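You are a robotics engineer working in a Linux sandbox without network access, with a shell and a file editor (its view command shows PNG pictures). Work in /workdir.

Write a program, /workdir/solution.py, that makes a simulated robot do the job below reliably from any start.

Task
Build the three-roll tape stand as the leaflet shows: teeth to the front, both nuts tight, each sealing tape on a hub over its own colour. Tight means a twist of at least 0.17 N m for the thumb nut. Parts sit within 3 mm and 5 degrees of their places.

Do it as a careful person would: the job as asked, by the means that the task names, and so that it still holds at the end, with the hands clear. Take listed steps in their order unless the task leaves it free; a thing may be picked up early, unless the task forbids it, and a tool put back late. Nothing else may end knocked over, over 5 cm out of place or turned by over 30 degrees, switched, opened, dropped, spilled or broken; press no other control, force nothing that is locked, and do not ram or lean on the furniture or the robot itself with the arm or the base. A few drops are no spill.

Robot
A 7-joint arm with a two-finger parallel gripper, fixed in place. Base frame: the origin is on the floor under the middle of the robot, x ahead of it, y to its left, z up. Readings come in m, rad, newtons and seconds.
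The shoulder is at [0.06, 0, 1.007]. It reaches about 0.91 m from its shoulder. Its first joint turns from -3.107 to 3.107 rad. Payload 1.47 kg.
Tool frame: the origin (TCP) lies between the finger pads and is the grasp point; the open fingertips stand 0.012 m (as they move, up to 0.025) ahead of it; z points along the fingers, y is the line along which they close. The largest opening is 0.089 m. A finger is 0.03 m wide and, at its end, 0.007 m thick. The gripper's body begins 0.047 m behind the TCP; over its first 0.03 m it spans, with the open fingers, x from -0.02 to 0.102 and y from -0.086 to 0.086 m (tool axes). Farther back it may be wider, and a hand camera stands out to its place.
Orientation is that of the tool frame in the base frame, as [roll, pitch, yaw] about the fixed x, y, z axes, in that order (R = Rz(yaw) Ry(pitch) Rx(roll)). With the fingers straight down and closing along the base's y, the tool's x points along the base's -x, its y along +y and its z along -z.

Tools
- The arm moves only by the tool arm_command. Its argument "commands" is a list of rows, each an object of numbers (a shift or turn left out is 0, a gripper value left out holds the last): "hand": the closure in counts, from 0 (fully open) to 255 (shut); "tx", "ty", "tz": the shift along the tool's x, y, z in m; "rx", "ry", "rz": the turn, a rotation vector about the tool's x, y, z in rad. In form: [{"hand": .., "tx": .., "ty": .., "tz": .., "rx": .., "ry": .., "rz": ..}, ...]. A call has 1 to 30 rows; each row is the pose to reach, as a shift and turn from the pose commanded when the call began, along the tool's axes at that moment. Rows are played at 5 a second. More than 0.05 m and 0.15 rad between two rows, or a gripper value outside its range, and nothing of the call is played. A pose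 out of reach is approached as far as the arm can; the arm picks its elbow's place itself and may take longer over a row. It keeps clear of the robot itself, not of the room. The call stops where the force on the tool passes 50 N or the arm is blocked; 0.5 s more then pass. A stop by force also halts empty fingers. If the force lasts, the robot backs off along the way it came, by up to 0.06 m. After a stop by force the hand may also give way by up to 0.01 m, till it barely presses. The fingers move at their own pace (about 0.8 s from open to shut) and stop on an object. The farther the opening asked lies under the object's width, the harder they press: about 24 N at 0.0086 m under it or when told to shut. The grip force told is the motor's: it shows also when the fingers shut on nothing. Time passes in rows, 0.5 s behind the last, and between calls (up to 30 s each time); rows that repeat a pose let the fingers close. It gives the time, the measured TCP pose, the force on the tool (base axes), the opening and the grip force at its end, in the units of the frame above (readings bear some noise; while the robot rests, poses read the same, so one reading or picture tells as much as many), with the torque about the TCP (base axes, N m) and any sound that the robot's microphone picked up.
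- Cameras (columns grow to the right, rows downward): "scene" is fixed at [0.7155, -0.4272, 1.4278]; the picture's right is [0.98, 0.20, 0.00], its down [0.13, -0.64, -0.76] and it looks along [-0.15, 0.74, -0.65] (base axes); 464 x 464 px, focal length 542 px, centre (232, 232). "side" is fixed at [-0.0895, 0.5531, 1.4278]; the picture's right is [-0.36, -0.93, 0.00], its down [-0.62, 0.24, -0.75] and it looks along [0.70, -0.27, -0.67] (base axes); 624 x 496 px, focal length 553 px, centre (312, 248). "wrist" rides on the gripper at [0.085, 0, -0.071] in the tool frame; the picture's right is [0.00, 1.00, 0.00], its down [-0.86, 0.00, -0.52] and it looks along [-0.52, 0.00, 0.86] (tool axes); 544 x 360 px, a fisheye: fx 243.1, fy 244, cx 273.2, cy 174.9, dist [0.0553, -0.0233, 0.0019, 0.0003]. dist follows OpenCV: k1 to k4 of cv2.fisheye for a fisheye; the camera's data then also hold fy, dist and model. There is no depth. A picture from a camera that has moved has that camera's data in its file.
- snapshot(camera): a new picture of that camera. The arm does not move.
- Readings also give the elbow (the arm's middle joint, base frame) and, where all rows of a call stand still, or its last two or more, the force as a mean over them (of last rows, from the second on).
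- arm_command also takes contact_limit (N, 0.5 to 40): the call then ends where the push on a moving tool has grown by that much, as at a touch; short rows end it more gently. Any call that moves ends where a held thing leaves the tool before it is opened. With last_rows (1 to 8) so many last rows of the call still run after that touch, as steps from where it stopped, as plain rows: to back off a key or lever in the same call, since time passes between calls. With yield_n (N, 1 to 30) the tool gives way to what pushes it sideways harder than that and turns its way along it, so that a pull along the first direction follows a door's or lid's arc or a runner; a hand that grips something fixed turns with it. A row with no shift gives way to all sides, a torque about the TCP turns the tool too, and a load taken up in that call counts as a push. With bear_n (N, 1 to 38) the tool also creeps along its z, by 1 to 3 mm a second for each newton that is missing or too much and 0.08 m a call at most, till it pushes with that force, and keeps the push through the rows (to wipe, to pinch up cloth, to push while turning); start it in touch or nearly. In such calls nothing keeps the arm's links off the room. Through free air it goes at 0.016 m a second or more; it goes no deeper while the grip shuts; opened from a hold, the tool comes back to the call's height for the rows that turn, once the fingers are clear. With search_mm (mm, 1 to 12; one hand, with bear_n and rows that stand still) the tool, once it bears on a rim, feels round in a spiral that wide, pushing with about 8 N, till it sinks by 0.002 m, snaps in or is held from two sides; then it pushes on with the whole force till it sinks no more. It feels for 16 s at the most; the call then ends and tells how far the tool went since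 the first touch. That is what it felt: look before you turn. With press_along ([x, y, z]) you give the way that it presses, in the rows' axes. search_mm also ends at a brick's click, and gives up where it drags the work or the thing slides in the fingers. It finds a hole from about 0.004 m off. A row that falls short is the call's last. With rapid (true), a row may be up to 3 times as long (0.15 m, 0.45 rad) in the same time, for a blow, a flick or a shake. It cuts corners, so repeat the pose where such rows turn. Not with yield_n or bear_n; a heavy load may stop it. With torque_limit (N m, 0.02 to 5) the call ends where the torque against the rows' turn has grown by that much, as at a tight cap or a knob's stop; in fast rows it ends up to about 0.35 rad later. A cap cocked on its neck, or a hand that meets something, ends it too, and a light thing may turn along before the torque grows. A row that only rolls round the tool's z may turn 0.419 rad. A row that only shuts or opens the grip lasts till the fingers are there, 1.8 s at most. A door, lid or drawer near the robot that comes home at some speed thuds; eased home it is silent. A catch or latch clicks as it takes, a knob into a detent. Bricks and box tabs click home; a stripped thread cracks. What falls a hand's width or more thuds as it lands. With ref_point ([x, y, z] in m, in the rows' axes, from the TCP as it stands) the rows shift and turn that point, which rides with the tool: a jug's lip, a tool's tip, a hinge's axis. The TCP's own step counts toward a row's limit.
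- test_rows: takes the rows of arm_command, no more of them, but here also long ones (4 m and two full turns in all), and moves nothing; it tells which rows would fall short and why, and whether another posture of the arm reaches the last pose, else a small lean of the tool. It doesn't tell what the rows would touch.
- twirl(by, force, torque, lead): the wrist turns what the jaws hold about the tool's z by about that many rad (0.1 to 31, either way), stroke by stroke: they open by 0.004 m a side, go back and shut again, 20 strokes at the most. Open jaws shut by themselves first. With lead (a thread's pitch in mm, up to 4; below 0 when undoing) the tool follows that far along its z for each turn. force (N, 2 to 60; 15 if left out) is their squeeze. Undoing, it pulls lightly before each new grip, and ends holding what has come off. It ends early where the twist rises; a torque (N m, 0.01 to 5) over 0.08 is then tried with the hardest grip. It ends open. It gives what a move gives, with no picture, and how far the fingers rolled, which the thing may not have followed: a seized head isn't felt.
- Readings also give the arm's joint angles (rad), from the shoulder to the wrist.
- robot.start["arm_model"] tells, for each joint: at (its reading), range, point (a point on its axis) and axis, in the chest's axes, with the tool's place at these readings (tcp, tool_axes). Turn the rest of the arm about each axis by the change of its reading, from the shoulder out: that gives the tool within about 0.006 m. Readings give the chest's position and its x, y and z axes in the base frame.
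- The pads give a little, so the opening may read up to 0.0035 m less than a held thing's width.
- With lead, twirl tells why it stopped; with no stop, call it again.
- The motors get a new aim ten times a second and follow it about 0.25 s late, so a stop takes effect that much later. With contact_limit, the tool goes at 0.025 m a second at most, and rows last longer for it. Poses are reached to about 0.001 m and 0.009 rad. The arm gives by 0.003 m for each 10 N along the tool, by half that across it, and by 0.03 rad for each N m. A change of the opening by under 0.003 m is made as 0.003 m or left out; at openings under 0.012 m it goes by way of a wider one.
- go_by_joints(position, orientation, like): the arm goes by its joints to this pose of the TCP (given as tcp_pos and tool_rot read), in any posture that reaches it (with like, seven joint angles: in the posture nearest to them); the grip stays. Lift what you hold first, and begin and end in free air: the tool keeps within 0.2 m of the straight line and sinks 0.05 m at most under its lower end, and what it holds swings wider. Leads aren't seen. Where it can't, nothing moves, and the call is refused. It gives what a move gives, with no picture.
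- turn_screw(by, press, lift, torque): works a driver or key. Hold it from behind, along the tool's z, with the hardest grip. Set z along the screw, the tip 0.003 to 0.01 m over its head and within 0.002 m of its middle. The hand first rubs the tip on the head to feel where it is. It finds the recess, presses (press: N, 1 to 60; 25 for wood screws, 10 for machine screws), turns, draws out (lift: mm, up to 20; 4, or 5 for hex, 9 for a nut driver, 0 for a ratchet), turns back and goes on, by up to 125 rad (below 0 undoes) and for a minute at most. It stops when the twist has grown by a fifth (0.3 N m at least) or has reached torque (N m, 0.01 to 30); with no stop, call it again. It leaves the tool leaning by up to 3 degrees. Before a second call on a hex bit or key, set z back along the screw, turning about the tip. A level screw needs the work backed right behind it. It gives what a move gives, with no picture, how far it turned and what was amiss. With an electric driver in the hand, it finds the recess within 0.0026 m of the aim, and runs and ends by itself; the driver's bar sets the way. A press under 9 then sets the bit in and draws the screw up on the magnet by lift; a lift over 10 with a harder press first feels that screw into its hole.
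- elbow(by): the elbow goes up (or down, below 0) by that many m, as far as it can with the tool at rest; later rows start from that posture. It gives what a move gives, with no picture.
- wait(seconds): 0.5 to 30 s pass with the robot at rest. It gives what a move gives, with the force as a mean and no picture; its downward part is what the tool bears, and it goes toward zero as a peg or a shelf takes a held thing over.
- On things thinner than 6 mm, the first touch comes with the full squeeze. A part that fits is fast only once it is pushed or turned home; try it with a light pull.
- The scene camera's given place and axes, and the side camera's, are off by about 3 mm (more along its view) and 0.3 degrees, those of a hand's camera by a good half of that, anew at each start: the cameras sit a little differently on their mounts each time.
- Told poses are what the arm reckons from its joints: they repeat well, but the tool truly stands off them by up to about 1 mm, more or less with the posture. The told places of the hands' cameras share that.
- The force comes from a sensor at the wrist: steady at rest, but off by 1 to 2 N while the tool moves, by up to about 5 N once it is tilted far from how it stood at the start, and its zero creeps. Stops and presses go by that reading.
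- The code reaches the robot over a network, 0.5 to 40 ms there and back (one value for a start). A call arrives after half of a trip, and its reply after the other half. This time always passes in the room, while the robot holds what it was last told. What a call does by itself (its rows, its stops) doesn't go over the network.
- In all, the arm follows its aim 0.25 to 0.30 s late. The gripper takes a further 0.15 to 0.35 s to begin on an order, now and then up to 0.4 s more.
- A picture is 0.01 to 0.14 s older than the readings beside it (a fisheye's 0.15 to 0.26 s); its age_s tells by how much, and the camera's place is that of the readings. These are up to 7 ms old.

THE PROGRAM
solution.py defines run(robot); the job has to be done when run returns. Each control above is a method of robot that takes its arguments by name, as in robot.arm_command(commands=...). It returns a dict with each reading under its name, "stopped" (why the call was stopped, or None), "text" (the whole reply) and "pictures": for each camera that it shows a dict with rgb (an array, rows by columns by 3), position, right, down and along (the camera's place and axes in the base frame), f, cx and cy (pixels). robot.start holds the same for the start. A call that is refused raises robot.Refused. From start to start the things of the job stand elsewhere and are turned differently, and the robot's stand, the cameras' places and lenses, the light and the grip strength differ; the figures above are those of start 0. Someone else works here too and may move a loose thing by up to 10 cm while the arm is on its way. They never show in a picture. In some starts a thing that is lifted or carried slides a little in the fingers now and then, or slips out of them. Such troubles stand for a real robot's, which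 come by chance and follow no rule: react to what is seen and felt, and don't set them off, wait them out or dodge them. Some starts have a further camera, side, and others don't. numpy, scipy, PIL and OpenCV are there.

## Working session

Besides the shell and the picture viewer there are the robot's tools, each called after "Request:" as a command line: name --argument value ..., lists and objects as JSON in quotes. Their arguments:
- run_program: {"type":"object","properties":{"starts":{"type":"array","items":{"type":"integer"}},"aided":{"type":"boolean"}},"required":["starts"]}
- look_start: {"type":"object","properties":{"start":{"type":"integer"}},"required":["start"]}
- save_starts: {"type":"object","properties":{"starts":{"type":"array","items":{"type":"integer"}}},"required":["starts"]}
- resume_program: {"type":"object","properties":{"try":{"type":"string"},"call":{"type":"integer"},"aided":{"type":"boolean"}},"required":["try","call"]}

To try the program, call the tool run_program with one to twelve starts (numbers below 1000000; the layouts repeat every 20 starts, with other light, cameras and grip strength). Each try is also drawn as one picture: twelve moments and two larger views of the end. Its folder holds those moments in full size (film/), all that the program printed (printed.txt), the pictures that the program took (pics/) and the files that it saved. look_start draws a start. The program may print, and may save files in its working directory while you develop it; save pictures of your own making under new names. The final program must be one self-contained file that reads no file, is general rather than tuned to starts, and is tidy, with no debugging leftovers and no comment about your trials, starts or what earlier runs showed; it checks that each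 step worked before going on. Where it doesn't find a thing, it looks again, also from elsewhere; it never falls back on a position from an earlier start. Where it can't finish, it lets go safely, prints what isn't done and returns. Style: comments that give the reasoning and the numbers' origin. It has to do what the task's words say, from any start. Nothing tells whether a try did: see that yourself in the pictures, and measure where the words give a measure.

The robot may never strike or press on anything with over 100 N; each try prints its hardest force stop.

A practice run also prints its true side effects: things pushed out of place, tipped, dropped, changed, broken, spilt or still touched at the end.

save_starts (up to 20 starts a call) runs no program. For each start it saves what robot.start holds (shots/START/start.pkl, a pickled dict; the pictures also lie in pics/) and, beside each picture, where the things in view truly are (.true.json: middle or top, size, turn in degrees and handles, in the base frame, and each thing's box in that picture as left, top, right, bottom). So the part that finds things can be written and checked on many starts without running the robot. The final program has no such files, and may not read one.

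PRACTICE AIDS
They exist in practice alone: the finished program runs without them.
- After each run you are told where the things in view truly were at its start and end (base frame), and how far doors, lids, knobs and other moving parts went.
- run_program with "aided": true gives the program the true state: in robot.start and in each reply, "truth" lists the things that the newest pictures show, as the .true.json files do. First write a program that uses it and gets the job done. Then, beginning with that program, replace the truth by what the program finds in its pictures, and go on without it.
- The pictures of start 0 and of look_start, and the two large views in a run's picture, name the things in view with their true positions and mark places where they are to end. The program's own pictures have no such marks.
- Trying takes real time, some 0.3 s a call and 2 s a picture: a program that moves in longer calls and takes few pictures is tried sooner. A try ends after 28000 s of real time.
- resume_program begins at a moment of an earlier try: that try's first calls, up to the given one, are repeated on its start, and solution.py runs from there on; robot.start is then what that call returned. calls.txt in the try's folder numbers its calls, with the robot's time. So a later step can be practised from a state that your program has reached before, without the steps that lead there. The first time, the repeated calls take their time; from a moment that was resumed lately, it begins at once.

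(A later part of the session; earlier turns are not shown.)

```bash
cd /workdir && cat src/a_head.py src/b_shapes.py src/d_arm.py
```

```text
"""Builds the three-roll tape stand: plates, guide rod, tear bar, nuts, rolls on hubs.

The program keeps a model of where every part is and always does the leaflet's first missing
step. A part that was moved, slipped or did not go home is searched for and taken up again
from wherever it lies. Parts are found with the wrist camera by matching edge models, since
sunlight can bleach their colours.

Lengths are in mm throughout; only class Arm speaks metres. A pose is a 4 x 4 matrix, in the
robot's base frame unless it is said to be in a part's.
"""
import functools
import itertools
from collections import namedtuple

import cv2
import numpy as np
from scipy.spatial import ConvexHull
from scipy.spatial.transform import Rotation

X, Y, Z = np.eye(3)
DEG = np.pi / 180
SAME = np.eye(4)


class Trouble(Exception):
    """A step did not work out."""


# ---------------------------------------------------------------- poses

def shift(x=0.0, y=0.0, z=0.0):
    pose = np.eye(4)
    pose[:3, 3] = x, y, z
    return pose


def turn(axis, angle):
    pose = np.eye(4)
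    pose[:3, :3] = cv2.Rodrigues(np.asarray(axis, float) * angle)[0]
    return pose


def yaws(step, span=360):
    return [turn(Z, angle * DEG) for angle in np.arange(0, span, step)]


def frame(origin, axes):
    pose = shift(*origin)
    pose[:3, :3] = Rotation.from_matrix(np.transpose(axes)).as_matrix()
    return pose


def nudge(step):
    """The pose for a shift and a rotation vector, six numbers in all."""
    return shift(*step[:3]) @ turn(step[3:], 1.0)


def gap(a, b):
    """Shift and rotation vector from pose a to pose b, along a's axes."""
    rel = inv(a) @ b
    return np.r_[rel[:3, 3], Rotation.from_matrix(rel[:3, :3]).as_rotvec()]


def inv(pose):
    return np.linalg.inv(pose)


def place(pose, points):
    return np.asarray(points, float) @ pose[:3, :3].T + pose[:3, 3]


def spot(pose):
    """The pose's place, with the base frame's axes."""
    return shift(*pose[:3, 3])


def heading(pose):
    return np.arctan2(pose[1, 0], pose[0, 0])


def apart(a, b):
    """Level distance between two poses."""
    return np.linalg.norm(a[:2, 3] - b[:2, 3])


def backed(tool, distance):
    """The tool so far back up the steepest way that slides the pads along what is between them."""
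    return shift(*distance * unit(Z - tool[2, 1] * tool[:3, 1])) @ tool


def unit(v):
    return v / (np.linalg.norm(v, axis=-1, keepdims=True) + 1e-12)


DOWN = turn(X, np.pi)  # fingers straight down, the camera's side toward +x
ABOUT = turn(Z, np.pi)
TIPPED, ROLLED = turn(Y, np.pi / 2), turn(X, np.pi / 2)


# ---------------------------------------------------------------- models of the parts

class Shape:
    """A part as sampled edges, to match in pictures, and convex solids, which hide and collide."""

    def __init__(self, name, step=4.0, round_=False, flips=(), lookalikes=(), lies=(SAME,)):
        self.name, self.step = name, step
        self.round = round_            # alike all round its z axis
        self.flips = [SAME, *flips]    # further turns that leave it as it is
        self.lookalikes = [SAME, *lookalikes]  # turns that change only its details
        self.lies = lies               # the ways it comes to lie on a level top
        self.overturns = []            # turns onto its back that look much the same from above
        self.points, self.tangents, self.corners, self.teeth = np.zeros((4, 0, 3))
        self.barrels, self.solids = [], []

    def line(self, a, b):
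        a, b = np.array(a, float), np.array(b, float)
        n = max(1, round(np.linalg.norm(b - a) / self.step))
        self.points = np.vstack([self.points, a + np.outer((np.arange(n) + 0.5) / n, b - a)])
        self.tangents = np.vstack([self.tangents, np.tile(unit(b - a), (n, 1))])

    def path(self, corners):
        for a, b in zip(corners, corners[1:]):
            self.line(a, b)

    def rectangle(self, x, y, z, wide, deep):
        self.path([(x + i * wide / 2, y + j * deep / 2, z)
                   for i, j in ((1, 1), (1, -1), (-1, -1), (-1, 1), (1, 1))])

    @staticmethod
    def spokes(axis, n):
        u = unit(np.cross(axis, np.eye(3)[abs(axis).argmin()]))
        angles = np.arange(n) * 2 * np.pi / n
        return np.outer(np.cos(angles), u) + np.outer(np.sin(angles), np.cross(axis, u))

    def ring(self, centre, radius):
        spokes = self.spokes(Z, max(10, round(2 * np.pi * radius / self.step)))
        self.points = np.vstack([self.points, centre + radius * spokes])
        self.tangents = np.vstack([self.tangents, np.cross(Z, spokes)])

    def solid(self, corners):
        self.corners = np.vstack([self.corners, corners])
        self.solids.append(np.unique(ConvexHull(corners).equations.round(6), axis=0))

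    def block(self, xs, ys, zs):
        self.solid(list(itertools.product(xs, ys, zs)))

    def board(self, x, y, top, wide, deep):
        """A block that stands on the desk, with its upper edges."""
        self.rectangle(x, y, top, wide, deep)
        self.block((x - wide / 2, x + wide / 2), (y - deep / 2, y + deep / 2), (0, top))

    def barrel(self, a, b, radius, outlined=True):
        a, b = np.array(a, float), np.array(b, float)
        rim = radius * self.spokes(unit(b - a), 16)
        self.solid(np.vstack([a + rim, b + rim]))
        if outlined:
            self.barrels.append((a, b, radius, max(1, round(np.linalg.norm(b - a) / self.step))))

    def add(self, other, pose=SAME):
        self.points = np.vstack([self.points, place(pose, other.points)])
        self.tangents = np.vstack([self.tangents, other.tangents @ pose[:3, :3].T])
        self.corners = np.vstack([self.corners, place(pose, other.corners)])
        self.solids += [planes @ inv(pose) for planes in other.solids]
        self.barrels += [(place(pose, a), place(pose, b), *rest) for a, b, *rest in other.barrels]
        return self

    def radius(self):
        return np.linalg.norm(self.corners, axis=1).max()

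    def symmetries(self):
        return [spin @ flip for flip in self.flips for spin in (yaws(15) if self.round else [SAME])]

    def span(self, pose):
        """The heights of its lowest and highest points."""
        heights = place(pose, self.corners)[:, 2]
        return heights.min(), heights.max()

    def offset(self, a, b):
        """The shift from pose a to pose b, and the angle between them as far as it makes a difference."""
        turns = [(inv(a) @ b @ flip)[:3, :3] for flip in self.flips]
        cosine = max(turned[2, 2] if self.round else (turned.trace() - 1) / 2 for turned in turns)
        return b[:3, 3] - a[:3, 3], np.arccos(np.clip(cosine, -1, 1))

    def hides(self, eye, points):
        """Which points a solid hides from the eye. Solids shrink by 0.3 mm to spare their own edges."""
        hidden = np.zeros(len(points), bool)
        for planes in self.solids:
            room = -(planes[:, :3] @ eye + planes[:, 3] + 0.3)
            rate = (points - eye) @ planes[:, :3].T
            cross = room / np.where(rate == 0, 1e-9, rate)
            enter = np.where(rate < 0, cross, 0).max(1).clip(0)
            hidden |= enter < np.where(rate >= 0, cross, 1).min(1).clip(max=1)
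        return hidden

    def clearance(self, points):
        """About how far the nearest of the points stays outside the solids."""
        return min((points @ planes[:, :3].T + planes[:, 3]).max(1).min() for planes in self.solids)

    def outline(self, eye):
        """Points and tangents of the edges and barrel contours that the eye sees."""
        points, tangents = [self.points], [self.tangents]
        for a, b, radius, n in self.barrels:
            along = unit(b - a)
            out = eye - a - along * ((eye - a) @ along)
            lean = radius / max(np.linalg.norm(out), radius)
            for side in (-1, 1) if lean < 1 else ():
                rim = lean * unit(out) + side * np.sqrt(1 - lean ** 2) * np.cross(along, unit(out))
                points.append(a + radius * rim + np.outer((np.arange(n) + 0.5) / n, b - a))
                tangents.append(np.tile(along, (n, 1)))
        points, tangents = np.vstack(points), np.vstack(tangents)
        seen = ~self.hides(eye, points)
        return points[seen], tangents[seen]


def separation(shape, pose, other, other_pose):
    """About how far two things are apart; below zero where they overlap."""
    rel = inv(pose) @ other_pose
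    coarse = np.linalg.norm(rel[:3, 3]) - shape.radius - other.radius
    if coarse > 40:
        return coarse
    return min(shape.clearance(place(rel, np.vstack([other.points, other.corners]))),
               other.clearance(place(inv(rel), np.vstack([shape.points, shape.corners]))))


# Sizes were measured on the kit. The base's axes: x to the right, y to the back, z up from the desk.
DESK = 730.0  # a first guess for the search; the look at the base measures it
BASE_TOP, SLOT_FLOOR, POST_TOP, STUD_TOP = 24.0, 14.0, 58.0, 79.0
SLOTS = (-63.0, -21.0, 21.0, 63.0)
BAYS = (-42.0, 0.0, 42.0)
STUD_X, STUD_Y = 88.0, -50.0
ROD_Y, ROD_Z = -22.0, SLOT_FLOOR + 38.0      # the rod's axis in the plates' front notches
AXLE_Y, AXLE_Z = 24.0, SLOT_FLOOR + 45.5     # a hub's axis in their rear notches


def base_shape():
    s = Shape("base", 5.0, lookalikes=[ABOUT])
    s.board(0, 0, BASE_TOP, 208, 144)
    for x in SLOTS:
        s.rectangle(x, 0, BASE_TOP, 13, 121.3)
    s.step = 3.0
    for x in BAYS:
        s.rectangle(x, AXLE_Y, BASE_TOP, 24, 30)  # the colour patches
    for x in (-STUD_X, STUD_X):
        s.barrel((x, STUD_Y, BASE_TOP), (x, STUD_Y, POST_TOP), 8)
        s.ring((x, STUD_Y, POST_TOP), 8)
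        s.barrel((x, STUD_Y, POST_TOP), (x, STUD_Y, STUD_TOP), 3, outlined=False)
    return s


def plate_shape():
    """Origin in the middle of the lower edge, axes as the base's once the plate stands in it."""
    s = Shape("cheek plate", 3.0, lookalikes=[ABOUT], lies=[SAME, TIPPED, inv(TIPPED)])
    front = [(-60, 44), (-29, 44), (-26.4, 40), (-26.4, 34)]
    middle = [(-17.6, 34), (-17.6, 41), (0, 56), (18, 56), (20.5, 52), (20.5, 42.5)]
    rear = [(27.5, 42.5), (27.5, 52), (30, 56), (48, 56), (60, 40)]
    profile = [(-60, 0)] + front + middle + rear + [(60, 0)]
    for x in (-6, 6):
        s.path([(x, y, z) for y, z in profile + profile[:1]])
    for y, z in profile:
        s.line((-6, y, z), (6, y, z))
    for piece in (front, middle, rear, [(-60, 34), (60, 34)], [(20, 42.5), (28, 42.5)]):
        s.solid([(x, y, h) for x in (-6, 6) for y, z in piece for h in (0, z)])
    return s


def rod_shape():
    """Origin in the middle, z along it. The 8 mm shaft mirrors the room and looks a little thinner."""
    s = Shape("guide rod", 2.0, round_=True, flips=[DOWN], lies=[TIPPED])
    for side in (-1, 1):
        s.barrel(side * 71 * Z, side * 85 * Z, 7)
        s.ring(side * 71 * Z, 7)
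        s.ring(side * 85 * Z, 7)
    s.step = 6.0
    for z in range(-71, 70, 24):  # in pieces, so that collision tests meet corners all along it
        s.barrel(z * Z, min(z + 24, 71) * Z, 3.8)
    return s


def bar_shape():
    """Origin in the middle of the underside, x along it, the toothed blade along the -y edge."""
    on_back = turn(X, -158 * DEG)  # on its teeth and its rear edge
    s = Shape("tear bar", 4.0, lookalikes=[ABOUT], lies=[SAME, ROLLED, inv(ROLLED), on_back])
    s.overturns = [over @ alike for over in (shift(z=8) @ DOWN, shift(0, 2.2, 11.2) @ ABOUT @ on_back)
                   for alike in s.lookalikes]
    s.teeth = np.array([(x, -9.1, 14.3) for x in np.arange(-68, 68, 0.5)])
    s.line((-100, 10, 8), (100, 10, 8))
    s.barrel((-72, -9.1, 14.3), (72, -9.1, 14.3), 1.2)  # the teeth shine as a ridge
    s.rectangle(0, 0, 0, 200, 20)
    s.step = 2.0
    for side in (-1, 1):
        s.path([(side * 73, -10, 8), (side * 100, -10, 8), (side * 100, 10, 8)])
        for z in (0.4, 7.9):
            s.ring((side * STUD_X, 0, z), 3.2)
    s.block((-100, 100), (-10, 10), (0.2, 8))
    s.block((-72, 72), (-10, -8.5), (0.2, 13.5))
    return s


def nut_shape():
    """Origin in the middle. The knurled wheel stands on a narrow boss."""
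    s = Shape("thumb nut", 2.0, round_=True, lookalikes=[shift(z=4) @ DOWN], lies=[SAME, TIPPED, DOWN])
    s.barrel(-3 * Z, 7 * Z, 11.5)
    s.barrel(-7 * Z, -3 * Z, 6, outlined=False)
    for z, radius in ((7, 11.5), (7, 3), (-3, 11.5), (-7, 3)):
        s.ring(z * Z, radius)
    return s


def hub_shape():
    """Origin in the middle of the barrel, z toward the flange. Loose, it lies on two of its rims."""
    s = Shape("roll hub", 2.0, round_=True, lies=[turn(Y, tilt * DEG) for tilt in (0, 82, 42, 153, 180)])
    s.ring(13.5 * Z, 15.5)
    s.barrel(12 * Z, 13.5 * Z, 15.5, outlined=False)
    s.barrel(-12 * Z, 12 * Z, 12)
    s.ring(-12 * Z, 12)
    s.barrel(-20 * Z, 20 * Z, 3, outlined=False)
    return s


def tape_shape(name="sealing tape", cored=True):
    """Origin in the middle."""
    s = Shape(name, 3.0, round_=True, flips=cored * [DOWN], lies=[SAME, TIPPED])
    s.barrel(-12 * Z, 12 * Z, 29)
    for side in (-1, 1):
        s.ring(side * 12 * Z, 29)
        if cored or side < 0:
            s.ring(side * 12 * Z, 12.8)
    return s


def roll_shape(proud=0):
    return tape_shape("tape on its hub", cored=False).add(HUB, shift(z=proud))


def rack_shape():
    s = Shape("plate rack")
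    s.board(0, 0, 14, 144, 140)
    for x in (-54, -18, 18, 54):
        s.rectangle(x, 0, 14, 14, 122)
    return s


def cradle_shape():
    s = Shape("rest of rod and bar")
    s.board(0, 0, 4, 220, 100)
    for x in (-54, 54):
        s.board(x, 0, 16, 7, 100)
        s.block((x - 3.5, x + 3.5), (18, 38), (16, 21))
    return s


def holder_shape():
    s = Shape("roll holder")
    s.board(0, 0, 14, 140, 256)
    for x in (8.5, 48.5):
        s.board(x, 0, 25, 6, 246)
    for y in (-90, 0, 90):
        s.ring((-46, y, 14), 3.7)
    return s


def leaflet_shape():
    """An A3 board that leans back; origin under the middle of its lower edge, y to the back."""
    s = Shape("leaflet", 8.0)
    face = Shape("face", 8.0)
    face.rectangle(0, 148.5, 0, 420, 297)
    face.rectangle(152, 62, 0, 92, 61)  # the dark picture "from above"
    for a, b in (((-200, 137), (200, 137)), *(((x, 8), (x, 265)) for x in (-100, 0, 100))):
        face.line((*a, 0), (*b, 0))
    s.add(face, shift(z=5.5) @ turn(X, 60 * DEG))
    s.solid([(x, y, z) for x in (-210, 210) for y, z in ((0, 0), (0, 5.5), (148.5, 262.5), (160, 0))])
    return s


BASE, PLATE, ROD, BAR = base_shape(), plate_shape(), rod_shape(), bar_shape()
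NUT, HUB, TAPE = nut_shape(), hub_shape(), tape_shape()
ROLL = roll_shape()
RACK, CRADLE, HOLDER, LEAFLET = rack_shape(), cradle_shape(), holder_shape(), leaflet_shape()
STANDING = (BASE, RACK, CRADLE, HOLDER, LEAFLET)  # these are never tipped over
RAIL_PLACES = [shift(28.5, y, 37) for y in (-90, 0, 90)]

# The kit's holders, and where each has room for which part.
STATIONS = (
    (RACK, [(PLATE, shift(x, 0, 6)) for x in (-54, -18, 18, 54)]),
    (CRADLE, [(ROD, shift(0, 28, 20) @ TIPPED), (BAR, shift(0, -22, 16))]),
    (HOLDER, [(TAPE, pose) for pose in RAIL_PLACES] + [(HUB, shift(-46, y, 26)) for y in (-90, 0, 90)]),
)


# ---------------------------------------------------------------- models of the hand

def tip_reach(width):
    """How far the fingertips stand ahead of the TCP: they swing on links 55 mm long (12 to 25 mm)."""
    return np.sqrt(55 ** 2 - (width / 2 - 9) ** 2) - 29.4


def pads_shape(width):
    """The edges of the two finger pads that face the wrist camera, in the tool frame."""
    s = Shape("pads", 1.5)
    tip, half = tip_reach(width) - 2.2, 14.6
    for side in (-1, 1):
        inner = side * (width / 2 + 0.1)
        s.line((-half, inner, tip - 32), (-half, inner, tip - 3))
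        s.line((-half + 3, inner, tip), (half - 3, inner, tip))
    return s


@functools.lru_cache(maxsize=None)
def fingers_shape(width, opening, margin=0.0):
    """What pads, brackets and links sweep between two openings, and a margin round the pads."""
    s = Shape("fingers")
    tip, inner, outer = tip_reach(width), width / 2, opening / 2
    for side in (-1, 1):
        s.block((-15 - margin, 15 + margin), (side * (inner - margin / 2), side * (outer + 7 + margin)),
                (tip - 42, tip + margin / 3))
        s.block((-12, 12), (side * inner, side * (outer + 15)), (tip - 50, tip - 13))
        links = ((inner, tip - 38), (outer + 19, tip - 38), (outer + 45, tip - 62), (0, -70), (70, -70))
        s.solid([(x, side * y, z) for x in (-18, 18) for y, z in links])
    return s


def body_shape():
    """The gripper's body with its camera, the box on its other side, and the wrist behind them."""
    s = Shape("body", 6.0)
    s.block((-20, 102), (-45, 45), (-77, -47))
    s.rectangle(41, 0, -47, 122, 90)
    s.block((-55, -20), (-18, 18), (-116, -80))
    s.rectangle(-37.5, 0, -80, 35, 36)
    s.barrel(-77 * Z, -250 * Z, 42, outlined=False)
    return s


BODY = body_shape()


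@functools.lru_cache(maxsize=None)
def hand_shape(width, opening):
    return Shape("hand").add(fingers_shape(width, opening)).add(BODY)


# ---------------------------------------------------------------- the arm

class Arm:
    """The robot's controls in mm, and a model of its joints to choose postures by."""

    def __init__(self, robot, clearance):
        self.robot, self.clearance = robot, clearance  # the latter tells how far points are from all things
        model = robot.start["arm_model"]
        chest = frame(1000 * np.array(robot.start["chest position"]), robot.start["chest axes"])
        self.at, self.limits = np.array(model["at"]), np.array(model["range"])
        self.limits[3, 0] = 0.2  # the robot keeps its elbow bent by 0.3 rad or so
        self.pivots = place(chest, 1000 * np.array(model["point"]))
        self.axes = unit(np.array(model["axis"])) @ chest[:3, :3].T
        self.modelled = chest @ frame(1000 * np.array(model["tcp"]), model["tool_axes"])
        self.shoulder = self.pivots[0]
        self.mount = np.eye(4)
        self.read(robot.start)

    def read(self, reply):
        self.pose = shift(*1000 * np.array(reply["tcp_pos"]))
        self.pose[:3, :3] = Rotation.from_euler("xyz", reply["tool_rot"]).as_matrix()
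        self.aim = self.pose
        self.width = 1000 * reply["width"]
        self.force, self.torque = np.array(reply["ft_force"]), np.array(reply["wrist_torque"])
        self.joints = np.array(reply["joint angles"])
        self.stopped = reply["stopped"]
        return reply

    def reckon(self, joints):
        """The tool's pose at these joint angles, how each joint shifts and turns it, and the joints' places."""
        pose, axes, pivots = np.eye(4), [], []
        for angle, pivot, axis in zip(joints - self.at, self.pivots, self.axes):
            axes.append(pose[:3, :3] @ axis)
            pivots.append(place(pose, pivot))
            pose = pose @ shift(*pivot) @ turn(axis, angle) @ shift(*-pivot)
        pose = pose @ self.modelled
        return pose, np.hstack([np.cross(axes, pose[:3, 3] - pivots), axes]).T, pivots

    def solve(self, goal, joints):
        """Joint angles near the given ones that reach the goal; the third, the elbow's swivel, stays."""
        scale = np.repeat((1 / 300, 1), 3)  # a turn counts as its sweep at a forearm's length
        for _ in range(25):
            pose, slopes, _ = self.reckon(joints)
            miss = (gap(pose, goal).reshape(2, 3) @ pose[:3, :3].T).ravel() * scale
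            if np.linalg.norm(miss) < 2e-3:
                return (joints + np.pi) % (2 * np.pi) - np.pi
            slopes = slopes * scale[:, None] * (1, 1, 0, 1, 1, 1, 1)
            step = slopes.T @ np.linalg.solve(slopes @ slopes.T + 1e-3 * np.eye(6), miss)
            joints = joints + step / max(1, abs(step).max() / 0.6)
        return None

    def strain(self, joints):
        """Grows near the joints' ends, as the elbow leaves its place on top, and as the wrist straightens."""
        if joints is None:
            return np.inf
        room = np.minimum(joints - self.limits[:, 0], self.limits[:, 1] - joints)
        if room.min() < 0.1:
            return np.inf
        return (12 * ((0.7 - room).clip(0) ** 2).sum() + joints[2] ** 2 + 0.1 * joints[4] ** 2
                + 6 * max(0.5 - abs(joints[5]), 0) ** 2)

    def posture(self, goal, then=(), near=False, bound=np.inf):
        """The easiest joint angles at the goal, from which the poses `then` follow; and their strain.

        With `near`, the way from the present angles counts as well. A strain over `bound` is of no interest.
        """
        azimuth = self.azimuth(goal)
        # The fingers and the wrist, 250 mm behind them, have to keep off the robot's own column.
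        if min(self.reach(pose @ shift(z=-back)) for pose in (goal, *then) for back in (0, 250)) < 190:
            return None, np.inf
        twists = (0, -1.5, 1.5) if goal[2, 2] > -0.8 else (0,)
        seeds = [np.array([azimuth - swivel / 2, 0.2, swivel, 1.3, twist, 1.0, azimuth - heading(goal)])
                 for swivel in (0, -0.5, 0.5, -1.0, 1.0) for twist in twists]
        best, least = None, bound
        for seed in seeds + near * [self.joints]:
            if seed[2] ** 2 > least:
                continue
            chain = [self.solve(goal, seed)]
            for pose in then:
                if chain[-1] is not None:
                    joints = self.solve(pose, chain[-1])
                    chain.append(joints if joints is None or abs(joints - chain[-1]).max() < 1.5 else None)
            strain = max(map(self.strain, chain))
            if strain < least:
                # The housing at the end of the forearm stands 70 to 90 mm off the sixth joint's middle.
                strain += max(100 - self.clearance([self.reckon(joints)[2][5] for joints in chain]), 0) ** 2 / 25
                strain += near * 0.05 * ((chain[0] - self.joints) ** 2).sum()
            if strain < least:
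                best, least = chain[0], strain
        return best, np.inf if best is None else least

    def azimuth(self, pose):
        return np.arctan2(*(pose[:3, 3] - self.shoulder)[1::-1])

    def reach(self, pose):
        return np.linalg.norm((pose[:3, 3] - self.shoulder)[:2])

    def stages(self, goal, end, count, aloft):
        """Poses and joint angles on the straight line to the goal, turned as the joints turn them."""
        origin = self.pose[:3, 3]
        for share in np.arange(1, count) / count:
            like = self.joints + share * (end - self.joints)
            swung = self.reckon(like)[0]
            for stage in map(aloft, (shift(*origin + share * (goal[:3, 3] - origin) - swung[:3, 3]) @ swung, swung)):
                joints = self.solve(stage, like)
                if self.strain(joints) < np.inf and abs(joints - like).max() < 0.8:  # else the wrist flips over
                    yield stage, joints
                    break
        yield goal, end

    def travel(self, goal, then, aloft):
        """Goes by the joints, in stages so short that the tool keeps near the straight line.

        `aloft` raises a pose clear of all things; the tool may sink 12 mm under that as it tilts.
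        """
        end, _ = self.posture(goal, then, near=True)
        if end is None:
            raise Trouble("a pose is out of reach")

        def true(first, second, share):
            pose = self.reckon(first[1] + share * (second[1] - first[1]))[0]
            on_line = first[0] + share * (second[0] - first[0])
            return (np.linalg.norm((pose - on_line)[:3, 3]) < 25 and (aloft(pose) - pose)[2, 3] < 12
                    and abs(second[1] - first[1]).max() < 3)  # so that a straight move turns the same way round

        for count in (1, 2, 3, 4, 6, 9):
            stages = [(self.pose, self.joints), *self.stages(goal, end, count, aloft)]
            if all(true(*pair, share) for pair in zip(stages, stages[1:]) for share in (0.25, 0.5, 0.75)):
                break
        for stage, joints in stages[1:]:
            if not self.swing(stage, joints):
                self.move(stage)
            if self.stopped:
                raise Trouble(f"the arm was stopped on its way: {self.stopped}")

    def swing(self, goal, joints):
        try:
            return self.read(self.robot.go_by_joints(
                position=(goal[:3, 3] / 1000).tolist(), like=joints.tolist(),
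                orientation=Rotation.from_matrix(goal[:3, :3]).as_euler("xyz").tolist()))
        except self.robot.Refused:
            return None

    def anchor(self):
        """Commands the pose that the tool truly has; after a push or a drag the two are up to 10 mm apart."""
        self.swing(self.pose, self.joints)

    def play(self, poses, opening=None, **options):
        """Plays one row for each pose."""
        rows = []
        for pose in poses:
            step = gap(self.aim, pose) / np.repeat((1000, 1), 3)
            rows.append(dict(zip(("tx", "ty", "tz", "rx", "ry", "rz"), step.round(4).tolist())))
            if opening is not None:
                rows[-1]["hand"] = round(np.clip(255 * (1 - opening / 89.5), 0, 255))
        reply = self.read(self.robot.arm_command(commands=rows, **options))
        # Rows count from the pose commanded, which the motors only meet to 1 mm and 0.009 rad.
        off = gap(poses[-1], self.pose)
        if not self.stopped and np.linalg.norm(off[:3]) < 1.5 and np.linalg.norm(off[3:]) < 0.012:
            self.aim = poses[-1]
        return reply

    def line(self, goal, pace):
        step = gap(self.aim, goal)
        n = int(max(np.linalg.norm(step[:3]) / pace, np.linalg.norm(step[3:]) / 0.1)) + 1
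        return [self.aim @ nudge(step * k / n) for k in range(1, n + 1)]

    def move(self, goal, pace=25.0, opening=None, within=6.0):
        """Goes straight to the goal, `pace` mm a row."""
        for _ in range(2):
            poses = self.line(goal, pace) + [goal]
            for first in range(0, len(poses), 30):
                self.play(poses[first:first + 30], opening)
                if self.stopped:
                    raise Trouble(f"the arm was stopped: {self.stopped}")
            if np.linalg.norm(gap(goal, self.pose)[:3]) < within:
                return
            self.anchor()
        raise Trouble("the arm fell short")

    def feel(self, goal, limit=4.0):
        """Goes slowly toward the goal till something pushes back. Returns the mm that were left.

        The force reads 1 to 2 N off while the tool moves, so only a touch that recurs counts.
        """
        left, zero, way = np.inf, self.force, unit(goal[:3, 3] - self.pose[:3, 3])
        for _ in range(5):
            self.play((self.line(goal, 3.0) + [goal])[:30], contact_limit=limit)
            before, left = left, np.linalg.norm(goal[:3, 3] - self.pose[:3, 3])
            if left < 1.5 or before - left < 1.5 or (zero - self.force) @ way > limit:
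                break
        return left

    def jaws(self, opening):
        self.play([self.aim], opening)

    def rest(self):
        """Waits half a second for fresh readings."""
        aim = self.aim
        self.read(self.robot.wait(seconds=0.5))
        self.aim = aim

    def look(self):
        self.rest()  # a picture is up to 0.26 s old
        return View(self.robot.snapshot(camera="wrist")["pictures"]["wrist"], self.pose, self.width, self.mount)
```

```bash
cd /workdir && cat src/e_job.py src/f_grasps.py
```

```text
# ---------------------------------------------------------------- knowing where things are

class Part:
    def __init__(self, shape, pose, lost=False):
        self.shape, self.pose = shape, pose
        self.lost = lost      # it has to be searched for
        self.plain = 0.33     # the least support that confirms it; a part that is absent gets up to 0.25
        self.failures = 0     # tries to take it that came to nothing
        self.decoys = []      # poses where it seemed to be, but wasn't
        self.strayed = False  # it was found off its place, so it may be in the way
        self.fast = False     # the nuts hold it to the base, so it can't have gone anywhere
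        self.tight = False


def spun(shape, pose):
    """The same attitude; a round part is spun about its axis so that its y is level."""
    return pose @ turn(Z, np.arctan2(-pose[2, 1], -pose[2, 0])) if shape.round else pose


def levelled(shape, pose):
    """The pose tipped into the nearest attitude in which the part can rest on a level top."""
    pose = spun(shape, pose)
    ups = [pose[:3, :3] @ lie[2, :3] for lie in (*shape.lies, SAME, DOWN, ROLLED, inv(ROLLED))]
    up = max(ups, key=lambda up: up[2])
    middle = shift(*place(pose, shape.corners.mean(0)))
    return middle @ turn(unit(np.cross(up, Z)), np.arccos(min(up[2], 1))) @ inv(middle) @ pose


def settled(shape, pose):
    """Where a part comes to rest that is let go in this pose, in touch with a level top."""
    level = levelled(shape, pose)
    return shift(z=shape.span(pose)[0] - shape.span(level)[0]) @ level


def sits(shape, pose, seat):
    """Inside the task's 3 mm and 5 degrees by what the camera may err; and fully down."""
    step, angle = shape.offset(seat, pose)
    return np.linalg.norm(step) < 2.6 and abs(step[2]) < 2 and angle < 3.5 * DEG


class Bench:
    """The things on the desk, and the looks that keep their poses up to date."""

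    def __init__(self, robot):
        self.arm = Arm(robot, self.clearance)
        self.parts, self.base, self.holder, self.leaflet = [], None, None, None
        self.held, self.grip = None, None  # the part in the fingers, and its pose in the tool frame
        self.desk = DESK
        self.panorama = []                 # the first views of the whole desk

    def of(self, shape):
        return [part for part in self.parts if part.shape is shape]

    def others(self, *parts):
        return [(other.shape, other.pose) for other in self.parts if other not in parts and not other.lost]

    def clearance(self, points, *but):
        return min((shape.clearance(place(inv(pose), points)) for shape, pose in self.others(*but)), default=np.inf)

    def riders(self, carrier):
        """The parts that lie on the base or on a holder."""
        if carrier.shape not in STANDING:
            return []
        return [part for part in self.parts if part.shape not in STANDING and part is not self.held and not part.lost
                and carrier.shape.clearance(place(inv(carrier.pose), [[*part.pose[:2, 3], self.desk + 2]])) < 0]

    def update(self, part, pose):
        for rider in self.riders(part):
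            rider.pose = pose @ inv(part.pose) @ rider.pose
        part.pose, part.lost = pose, False

    # ------------------------------------------------------------ moving about

    def aloft(self, tool, load=np.inf):
        """The pose straight above, 25 mm clear of everything and of the finished stand's 90 mm.

        `load` is the height of the foot of a part that is yet to be taken there.
        """
        hand = hand_shape(18, 89)
        tops = [part.shape.span(part.pose)[1] for part in self.parts if part not in (self.held, self.leaflet)]
        top = self.desk + np.clip(max(tops, default=0) - self.desk, 90, 125)  # a plate on end is the tallest
        lowest = min(hand.span(tool)[0], self.held.shape.span(tool @ self.grip)[0] if self.held else load)
        tool = shift(z=max(top + 25 - lowest, 0)) @ tool
        while self.leaflet and separation(hand, tool, LEAFLET, self.leaflet.pose) < 10:
            tool = shift(z=20) @ tool  # the leaflet leans back, so there is more room higher up
        return tool

    def rise(self):
        if self.aloft(self.arm.pose)[2, 3] > self.arm.pose[2, 3] + 3:
            self.arm.move(self.aloft(self.arm.aim), within=25)

    def go(self, goal, then=(), opening=None):
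        """Up, across and down to the goal, in a posture from which the poses `then` can follow."""
        self.rise()
        self.arm.travel(self.aloft(goal), [goal, *then], self.aloft)
        self.arm.move(goal, opening=opening)

    def look(self):
        view = self.arm.look()
        if self.held:
            self.held.pose = view.tool @ self.grip
        return view

    def look_at(self, point, yaw, lean, distance, opening=89):
        """A view of the point, shifted in or out if the arm needs it. `yaw` counts from outward."""
        arm = self.arm
        outward = shift(*point) @ turn(Z, arm.azimuth(shift(*point)))
        for shifted in np.arange(0, 400, 40) * (1 if arm.reach(outward) < 500 else -1):
            tool = self.aloft(outward @ shift(shifted) @ turn(Z, yaw * DEG) @ DOWN
                              @ turn(Y, lean * DEG) @ shift(15, 0, -distance))
            if arm.posture(tool)[1] < 6:
                break
        self.go(tool, opening=None if self.held else opening)
        return self.look()

    def circle(self, pose, distance=110):
        """Three views of a place from all round."""
        return [self.look_at((*pose[:2, 3], self.desk + 30), yaw, lean, distance, opening)
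                for yaw, lean, opening in ((-115, 8, 89), (0, 31, 50), (115, 8, 89))]

    def overview(self, again):
        """Views of all the desk within reach, from about the height where the arm starts."""
        views = []
        for azimuth in (-20, 35, 70) if again else (-40, 10, 55):
            point = place(shift(*self.arm.shoulder[:2], self.desk) @ turn(Z, azimuth * DEG), (600 - 50 * again) * X)
            views.append(self.look_at(point, 0, 33, 370))
        return views

    def changes(self):
        """Takes the first views of the whole desk again, to heed only what is new in them."""
        views = []
        for old in self.panorama:
            self.go(old.tool, opening=None if self.held else 89)
            views.append(self.look().since(old))
        return views

    # ------------------------------------------------------------ finding

    def whole(self, carrier):
        """A standing thing and its riders as one shape, and the other things."""
        riders = self.riders(carrier)
        shape = Shape(carrier.shape.name, lookalikes=carrier.shape.lookalikes[1:]).add(carrier.shape)
        for rider in riders:
            shape.add(rider.shape, inv(carrier.pose) @ rider.pose)
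        return shape if riders else carrier.shape, self.others(carrier, *riders)

    def spy_standing(self, part, views, centre, radius):
        """Searches the views for a thing that stands on the desk, among the edges of no known thing."""
        shape, others = self.whole(part)
        views = [view.without(others) for view in views]
        poses = search(views, shape, [SAME], np.array([*centre[:2, 3], self.desk]), radius, 0, 2.5)
        return best_of(views, shape, distinct(shape, poses, 8), (4, 4, 1, 0, 0, 0.05), others)

    def spy(self, part, views, centre, radius):
        """Like spy_standing, but a part may lie or lean on anything up to the plates' tops."""
        if part.shape in STANDING:
            return self.spy_standing(part, views, centre, radius)
        shape, others = part.shape, self.others(part)
        views = [view.without(others) for view in views]

        def likeliest(lies, within, count):
            cell = np.clip(shape.radius / 6, 3, 4)
            poses = search(views, shape, lies, np.array([*centre[:2, 3], self.desk]), within, 68, cell)
            poses = (pose for pose in poses if sum(view.in_frame(view.project(pose[:3, 3])) for view in views) > 1)
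            # What seems afloat may rest on another lost part, so the very likeliest of those are tried too.
            poses = (pose for rank, pose in enumerate(poses) if self.credit(part, pose, 9) > (0 if rank < 30 else 0.9))
            return distinct(shape, poses, count)

        # Mostly it lies level and near by; those poses get a heat of their own, lest chance likenesses crowd them out.
        heats = (likeliest(leans(shape), radius, 40), [centre, *likeliest(shape.lies, 60, 20)])
        fits, alikes = [], shape.lookalikes + shape.overturns
        for pose, support in (fit for poses in heats
                              for fit in shortlist(views, shape, poses, (4, 4, 4, 0.1, 0.1, 0.1), others, alikes, 7)):
            # A free fit is often 10 degrees off, and with its two more freedoms it scores a little too well.
            level, borne = refine(views, shape, levelled(shape, pose), (2, 2, 2, 0, 0, 0.05), others)
            fits += [(level, borne * self.credit(part, level, 3)),
                     (pose, 0.87 * support * self.credit(part, pose, 4, leaning=True))]
        # Far from the middle of the views, the fisheye shows so little that a chance likeness can score as well.
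        pose, support = max(fits, key=lambda fit: fit[1] * glitter(views, shape, fit[0])
                            * (1 if apart(fit[0], centre) < 0.7 * radius else 0.85))
        return spun(shape, pose), support

    def fits_in(self, part, pose, margin, *but):
        """Whether the part would keep this margin from the desk and from other things."""
        return part.shape.span(pose)[0] - self.desk > min(margin, -1) and all(
            separation(part.shape, pose, shape, at) > margin for shape, at in self.others(part, *but))

    def credit(self, part, pose, slack, leaning=False):
        """How far to believe in a pose: not at all inside a thing, far off or at a decoy; less if nothing bears it."""
        # Slots, holes and cores are modelled as solid, so an overlap with what has them counts only at the middle.
        hollow = [self.base, self.holder, *self.of(RACK), *self.of({HUB: TAPE, TAPE: HUB}.get(part.shape))]
        # The bright core of a bare tape looks like a hub's flange, so it counts among a hub's decoys.
        decoys = part.decoys + [tape.pose for tape in self.of(TAPE) if part.shape is HUB]
        middle = [place(pose, part.shape.corners.mean(0))]
        if (not -slack - 1 < self.clearance(middle, part, self.leaflet, *self.of(TAPE)) < 180
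                or not self.fits_in(part, pose, -slack, *hollow)
                or any(np.linalg.norm((pose - at)[:3, 3]) < 10 for at in decoys)):
            return 0.0
        gaps = [separation(part.shape, pose, shape, at) for shape, at in self.others(part)]
        return 1.0 if min(gaps + (not leaning) * [part.shape.span(pose)[0] - self.desk]) < slack else 0.65

    def stays(self, part, views):
        """Whether the views show the part at its pose, and no worse than at any pose a little off."""
        if part.fast:
            return True
        others, shape = self.others(part), part.shape
        _, support = refine(views, shape, part.pose, (0.5, 0.5, 0.5, 0, 0, 0.004), others, (2.5, 1.5, 1.5))
        fits = [refine(views, shape, shift(z=height) @ part.pose, (2, 2, 2, 0.04, 0.04, 0.04), others, (6, 4, 2.5, 1.5))
                for height in (0, 4, 8)]
        pose, best = max(fits, key=lambda fit: fit[1])
        part.lost = (best < part.plain or (support < 0.85 * best and not sits(shape, pose, part.pose))
                     or max(glitter(views, shape, at) for at in (pose, part.pose)) < 0.92)
        return not part.lost

    def review(self, views, centre):
        """Checks the things round a place, since one that fell or was moved may have taken others with it."""
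        near = [part for part in self.parts if not part.lost and part is not self.leaflet and part is not self.held
                and apart(part.pose, centre) < 50 + part.shape.radius]
        for part in sorted(near, key=lambda part: part.shape not in STANDING):
            if part.shape not in STANDING:
                self.stays(part, views)
                continue
            # Pushed along its long edges, a holder still fits its old pose fairly well; so it is searched for anyway.
            old, new = (refine(views, part.shape, pose, (3, 3, 1, 0, 0, 0.03), self.others(part))
                        for pose in (part.pose, self.spy_standing(part, views, part.pose, 120)[0]))
            pose, support = new if new[1] > 1.1 * old[1] else old
            if support > part.plain:
                self.update(part, pose)

    def find(self, part):
        """Searches round where the part was last, then all over the desk; only a close look counts.

        A weak find is taken only after the search elsewhere has brought nothing better.
        """
        last, decoys = part.pose, part.decoys
        guess, finds = last, []
        for attempt in range(7):
            views = self.circle(guess)
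            if part.shape not in STANDING:
                self.review(views, guess)
                if attempt == 0 and part.failures < 2 and self.credit(part, last, 4) and self.stays(part, views):
                    return views
            pose, support = self.spy(part, views, guess, 100 if attempt else 160)
            if apart(pose, guess) < 70 or support < 0.25:
                finds.append((support + 0.15 * (support > 0.2 and apart(pose, last) < 3), support, pose, views))
                merit, support, best, views = max(finds, key=lambda find: find[0])
                # With each vain search the bar sinks toward the 0.25 that a chance likeness can get.
                if merit > max(0.45 - 0.05 * len(finds), 0.27):
                    part.plain, part.decoys = min(0.33, 0.6 * support), decoys  # it may show but faintly in this light
                    self.update(part, best)
                    part.strayed = True
                    return views
                part.decoys = part.decoys + [pose]
                views = self.changes() if len(finds) % 2 else self.overview(True)
                pose, _ = self.spy(part, views, last, 300)
            guess = pose
        part.decoys = []
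        raise Trouble(f"the {part.shape.name} is nowhere to be seen")

    def refit(self, part, views, spread=2.0):
        """Follows a resting part from its last pose, if the views bear it out there."""
        pose, support = refine(views, part.shape, part.pose, (spread, spread, 1.0, 0, 0, spread / 100),
                               self.others(part), (6, 4, 2.5, 1.5, 1.5) if spread > 2 else (3, 2, 1.5))
        if support > part.plain:
            self.update(part, pose)
        return support > part.plain

    def track(self, part, views, spread=2.0):
        if not self.refit(part, views, spread):
            part.lost = True
            raise Trouble(f"the {part.shape.name} is not where it was")

    def survey(self):
        """Finds the base, calibrates the camera on it, then finds the holders with their parts, and the nuts."""
        self.panorama = self.overview(False)
        views = list(self.panorama)
        self.base = Part(BASE, self.nowhere())
        close = self.discover(self.base, [], views, shift(*self.arm.shoulder) @ shift(300), 650)
        self.base.pose, _ = calibrate(close, self.base.pose)
        self.desk = self.base.pose[2, 3]
        patch = np.array(list(itertools.product((-7, 0, 7), AXLE_Y + np.array([-9, 0, 9]), [BASE_TOP])))
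        patches = [sum(view.tint(place(self.base.pose @ shift(x), patch)) for view in close) for x in BAYS]
        views += close
        for holder, places in STATIONS:
            station = Part(holder, self.nowhere())
            parts = [Part(shape, station.pose @ pose) for shape, pose in places]
            close = self.discover(station, parts, views, self.base.pose, 450)
            for part in parts:
                poses = [part.pose @ alike for alike in part.shape.lookalikes]
                part.pose, support = best_of(close, part.shape, poses, (2, 2, 1, 0, 0, 0.02), self.others(part))
                part.lost = support < part.plain
            views += close
        self.holder = self.of(HOLDER)[0]
        self.note_leaflet(views)
        for _ in range(2):
            nut = Part(NUT, self.base.pose)
            nut.pose, support = self.spy_standing(nut, views, self.base.pose, 400)
            nut.lost = support < nut.plain
            self.parts.append(nut)
        return patches, views

    def note_leaflet(self, views):
        """Adds the leaflet, which faces the robot, as an obstacle if it stands near the base."""
        leaflet = Part(LEAFLET, self.base.pose)
        facing = [turn(Z, self.arm.azimuth(leaflet.pose) + angle * DEG) for angle in range(-160, -19, 2)]
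        poses = search(views, LEAFLET, [SAME], leaflet.pose[:3, 3], 300, 0, 3.0, facing)
        # Its long level edges leave its place along them open.
        poses = [pose @ shift(x) for pose in distinct(LEAFLET, poses, 20) for x in (-12, 0, 12)]
        leaflet.pose, support = best_of(views, LEAFLET, poses, (8, 8, 1, 0, 0, 0.03), self.others())
        if support > 0.3:
            self.leaflet = leaflet
            self.parts.append(leaflet)

    def nowhere(self):
        """A place for things that are yet to be found: behind the robot."""
        return shift(-1000, 0, self.desk)

    def discover(self, carrier, riders, views, centre, radius):
        """Finds a thing that stands on the desk, with the parts on it. Returns the close views that confirm it."""
        self.parts += [carrier, *riders]
        for again in (False, True):
            if again:
                views += self.overview(True)
            pose, _ = self.spy_standing(carrier, views, centre, radius)
            close = self.circle(pose)
            shape, others = self.whole(carrier)
            pose, support = best_of(close, shape, [pose], (5, 5, 3, 0, 0, 0.05), others)
            if support > 0.25:
                self.update(carrier, pose)
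                return close
        raise Trouble(f"the {carrier.shape.name} is nowhere to be seen")


# ---------------------------------------------------------------- how each part is handled

Grasp = namedtuple("Grasp", "cost pose width opening")  # the tool's pose in the part's frame
Way = namedtuple("Way", "grasp start end")              # the part's poses as taken and as put

# fitting: grasps that serve at its seat. turning: any others, to lay it down in one of the `rests`.
# looks: heights over the seat, the first for the approach. fall: from how high it drops in by itself,
# or 0 if it has to be guided all the way. release: how far the fingers have room to open there.
Handling = namedtuple("Handling", "fitting turning rests looks fall release")


def pinch(cost, at, lean, width, inset, play=14):
    """Pads that take a thing `width` thick at the origin of `at`, closing along that frame's y.

    The camera's side faces its x and rises with `lean`. The origin lies `inset` mm inside the
    pads: from the side edge away from the camera (15 is the middle), and from their tip.
    """
    pose = at @ DOWN @ turn(Y, lean * DEG) @ shift(15 - inset[0], 0, inset[1] - tip_reach(width))
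    return Grasp(cost, pose, width, width + play)


def all_round(shape, at, width):
    """Grasps from every direction about one closing line; shallow ones cost more."""
    grasps = [pinch(1 - min(side, 30 - side, tip) / 12, at @ face, lean, width, (side, tip), 9)
              for face in ([SAME] if shape.round else [SAME, ABOUT]) for lean in range(0, 360, 15)
              for side, tip in ((15, 12), (8, 8), (22, 8), (15, 5), (3.5, 3.5), (26.5, 3.5))]
    return [grasp for grasp in grasps if separation(BODY, grasp.pose, shape, SAME) > 5]


def handlings():
    across = turn(Z, np.pi / 2)
    # A pad is 30 mm wide and so is a bay: between the plates, only the corner of a leaning pad has room.
    plate = [pinch(abs(lean) / 20, shift(0, 2, 42) @ across @ face, lean, 12, (15, 14))
             for face in (SAME, ABOUT) for lean in (0, 12, 24, 45, 58)]
    rod = [pinch(cost + abs(x) / 42, inv(TIPPED) @ shift(x), lean, 8, inset, 12) for x in BAYS
           for cost, lean, inset in ((0, 45, (7.5, 7.5)), (1.2, 45, (4.2, 4.2)), (1.4, 15, (7, 4.2)))]
    bar = [pinch(cost, shift(z=4) @ face, lean, 20, inset) for face in (SAME, ABOUT)
           for cost, lean, inset in ((0, 25, (11, 4.8)), (0.6, 0, (15, 2.5)), (1.5, 45, (2, 2)))]
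    nut = [pinch(0, SAME, 0, 24, (15, 4), 16)]
    # A hub is taken by its flange, since the barrel has to enter the tape's core.
    hub = [pinch(abs(lean - 30) / 30 + (12 - depth) / 8, shift(z=12.75), lean, 31,
                 (depth * np.sin(lean * DEG) + (1 if lean > 0 else 29), depth * np.cos(lean * DEG)))
           for lean in (30, 45, 60, -30) for depth in (12, 7)]
    # A roll turns by a right angle in the hand, which can lean 60 degrees one way and, for the
    # camera, 30 the other. The pads' corner that ends lowest goes 9 mm past the roll's axis.
    roll = [pinch((17 - height) / -10 + 1, shift(9, 0, height), 60, 58, (30, 0), 12) for height in (7, 10, 13, 16)]
    # A tape that stands on its rim in a tight place is taken by its faces, outside the hub's flange.
    faces = [pinch(1.5, inv(TIPPED) @ shift(z=29) @ across @ face, lean, 24, (15, tip), 9)
             for face in (SAME, ABOUT) for lean in (0, 25) for tip in (10, 6)]
    # Of plates that have fallen on one another, just the rim may be free, and that only toward one end.
    fallen = [pinch(1 + abs(y) / 40 + (8 - tip) / 8, shift(0, y, height / 2) @ side @ shift(z=6) @ face, 0,
                    height, (15, tip), 7)
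              for y, height in ((-52, 44), (-40, 44), (9, 56), (38, 56), (55, 56))
              for side in (TIPPED, inv(TIPPED)) for face in (across, inv(across)) for tip in (8, 4)]
    fallen += [pinch(1 + abs(y) / 40 + (14 - tip) / 8 + abs(lean) / 45, shift(0, y, height) @ face, lean,
                     12, (15, tip), 7)
               for y, height in ((-57, 44), (-42, 44), (9, 56), (35, 56), (54, 48))
               for face in (across, inv(across)) for lean in (-20, 0, 25, 45) for tip in (14, 9)]
    # A bar on its back slopes down to the desk, which leaves room for just the tips of the pads.
    on_back = [pinch(1, shift(z=2) @ DOWN @ face, 0, 20, (15, 2), 6) for face in (SAME, ABOUT)]
    on_end = [ROLLED, inv(ROLLED)]
    # Where the desk keeps the hand from turning a part all the way, it is let go past its balance and falls on:
    # the bar from its side to flat or from its back to its side, the nut from its rim to upright or to its rim.
    bar_rests = [SAME, *(turn(X, tilt * DEG) for tilt in (-44, 44, 122, 134))]
    nut_rests = [SAME, *(turn(Y, tilt * DEG) for tilt in (-15, -105))]
    return {
        PLATE: Handling(plate, all_round(PLATE, shift(0, 2, 30) @ across, 12)
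                        + all_round(PLATE, shift(0, 9, 28) @ ROLLED @ TIPPED, 56) + fallen,
                        [SAME, *on_end, TIPPED, inv(TIPPED)], (45, 14, 11), 0, 12),
        ROD: Handling(rod, [grasp for x in (-50, -25, 0, 25, 50) for grasp in
                            (pinch(abs(x) / 30 + (12 - tip) / 10, inv(TIPPED) @ shift(x), lean, 8, (15, tip))
                             for lean in (0, 25) for tip in (12, 5.5, 2))],
                      [TIPPED], (45, 28, 19), 12.5, 8),
        BAR: Handling(bar, all_round(BAR, shift(z=4), 20) + all_round(BAR, shift(0, 3, 4) @ ROLLED, 8) + on_back,
                      bar_rests, (50, 25, 22), 0, 7),
        NUT: Handling(nut, all_round(NUT, SAME, 24), nut_rests, (40, 12, 9), 0, 10),
        HUB: Handling(hub, all_round(HUB, shift(z=-2), 24) + all_round(HUB, shift(z=12.75), 31),
                      [HUB.lies[1], SAME], (55, 38, 27), 17, 9),
        TAPE: Handling([], all_round(TAPE, SAME, 58) + faces, [SAME, TIPPED], (), 0, 10),
        ROLL: Handling(roll, all_round(ROLL, SAME, 58) + faces, [SAME, TIPPED], (55, 40, 22), 16, 8),
    }
```

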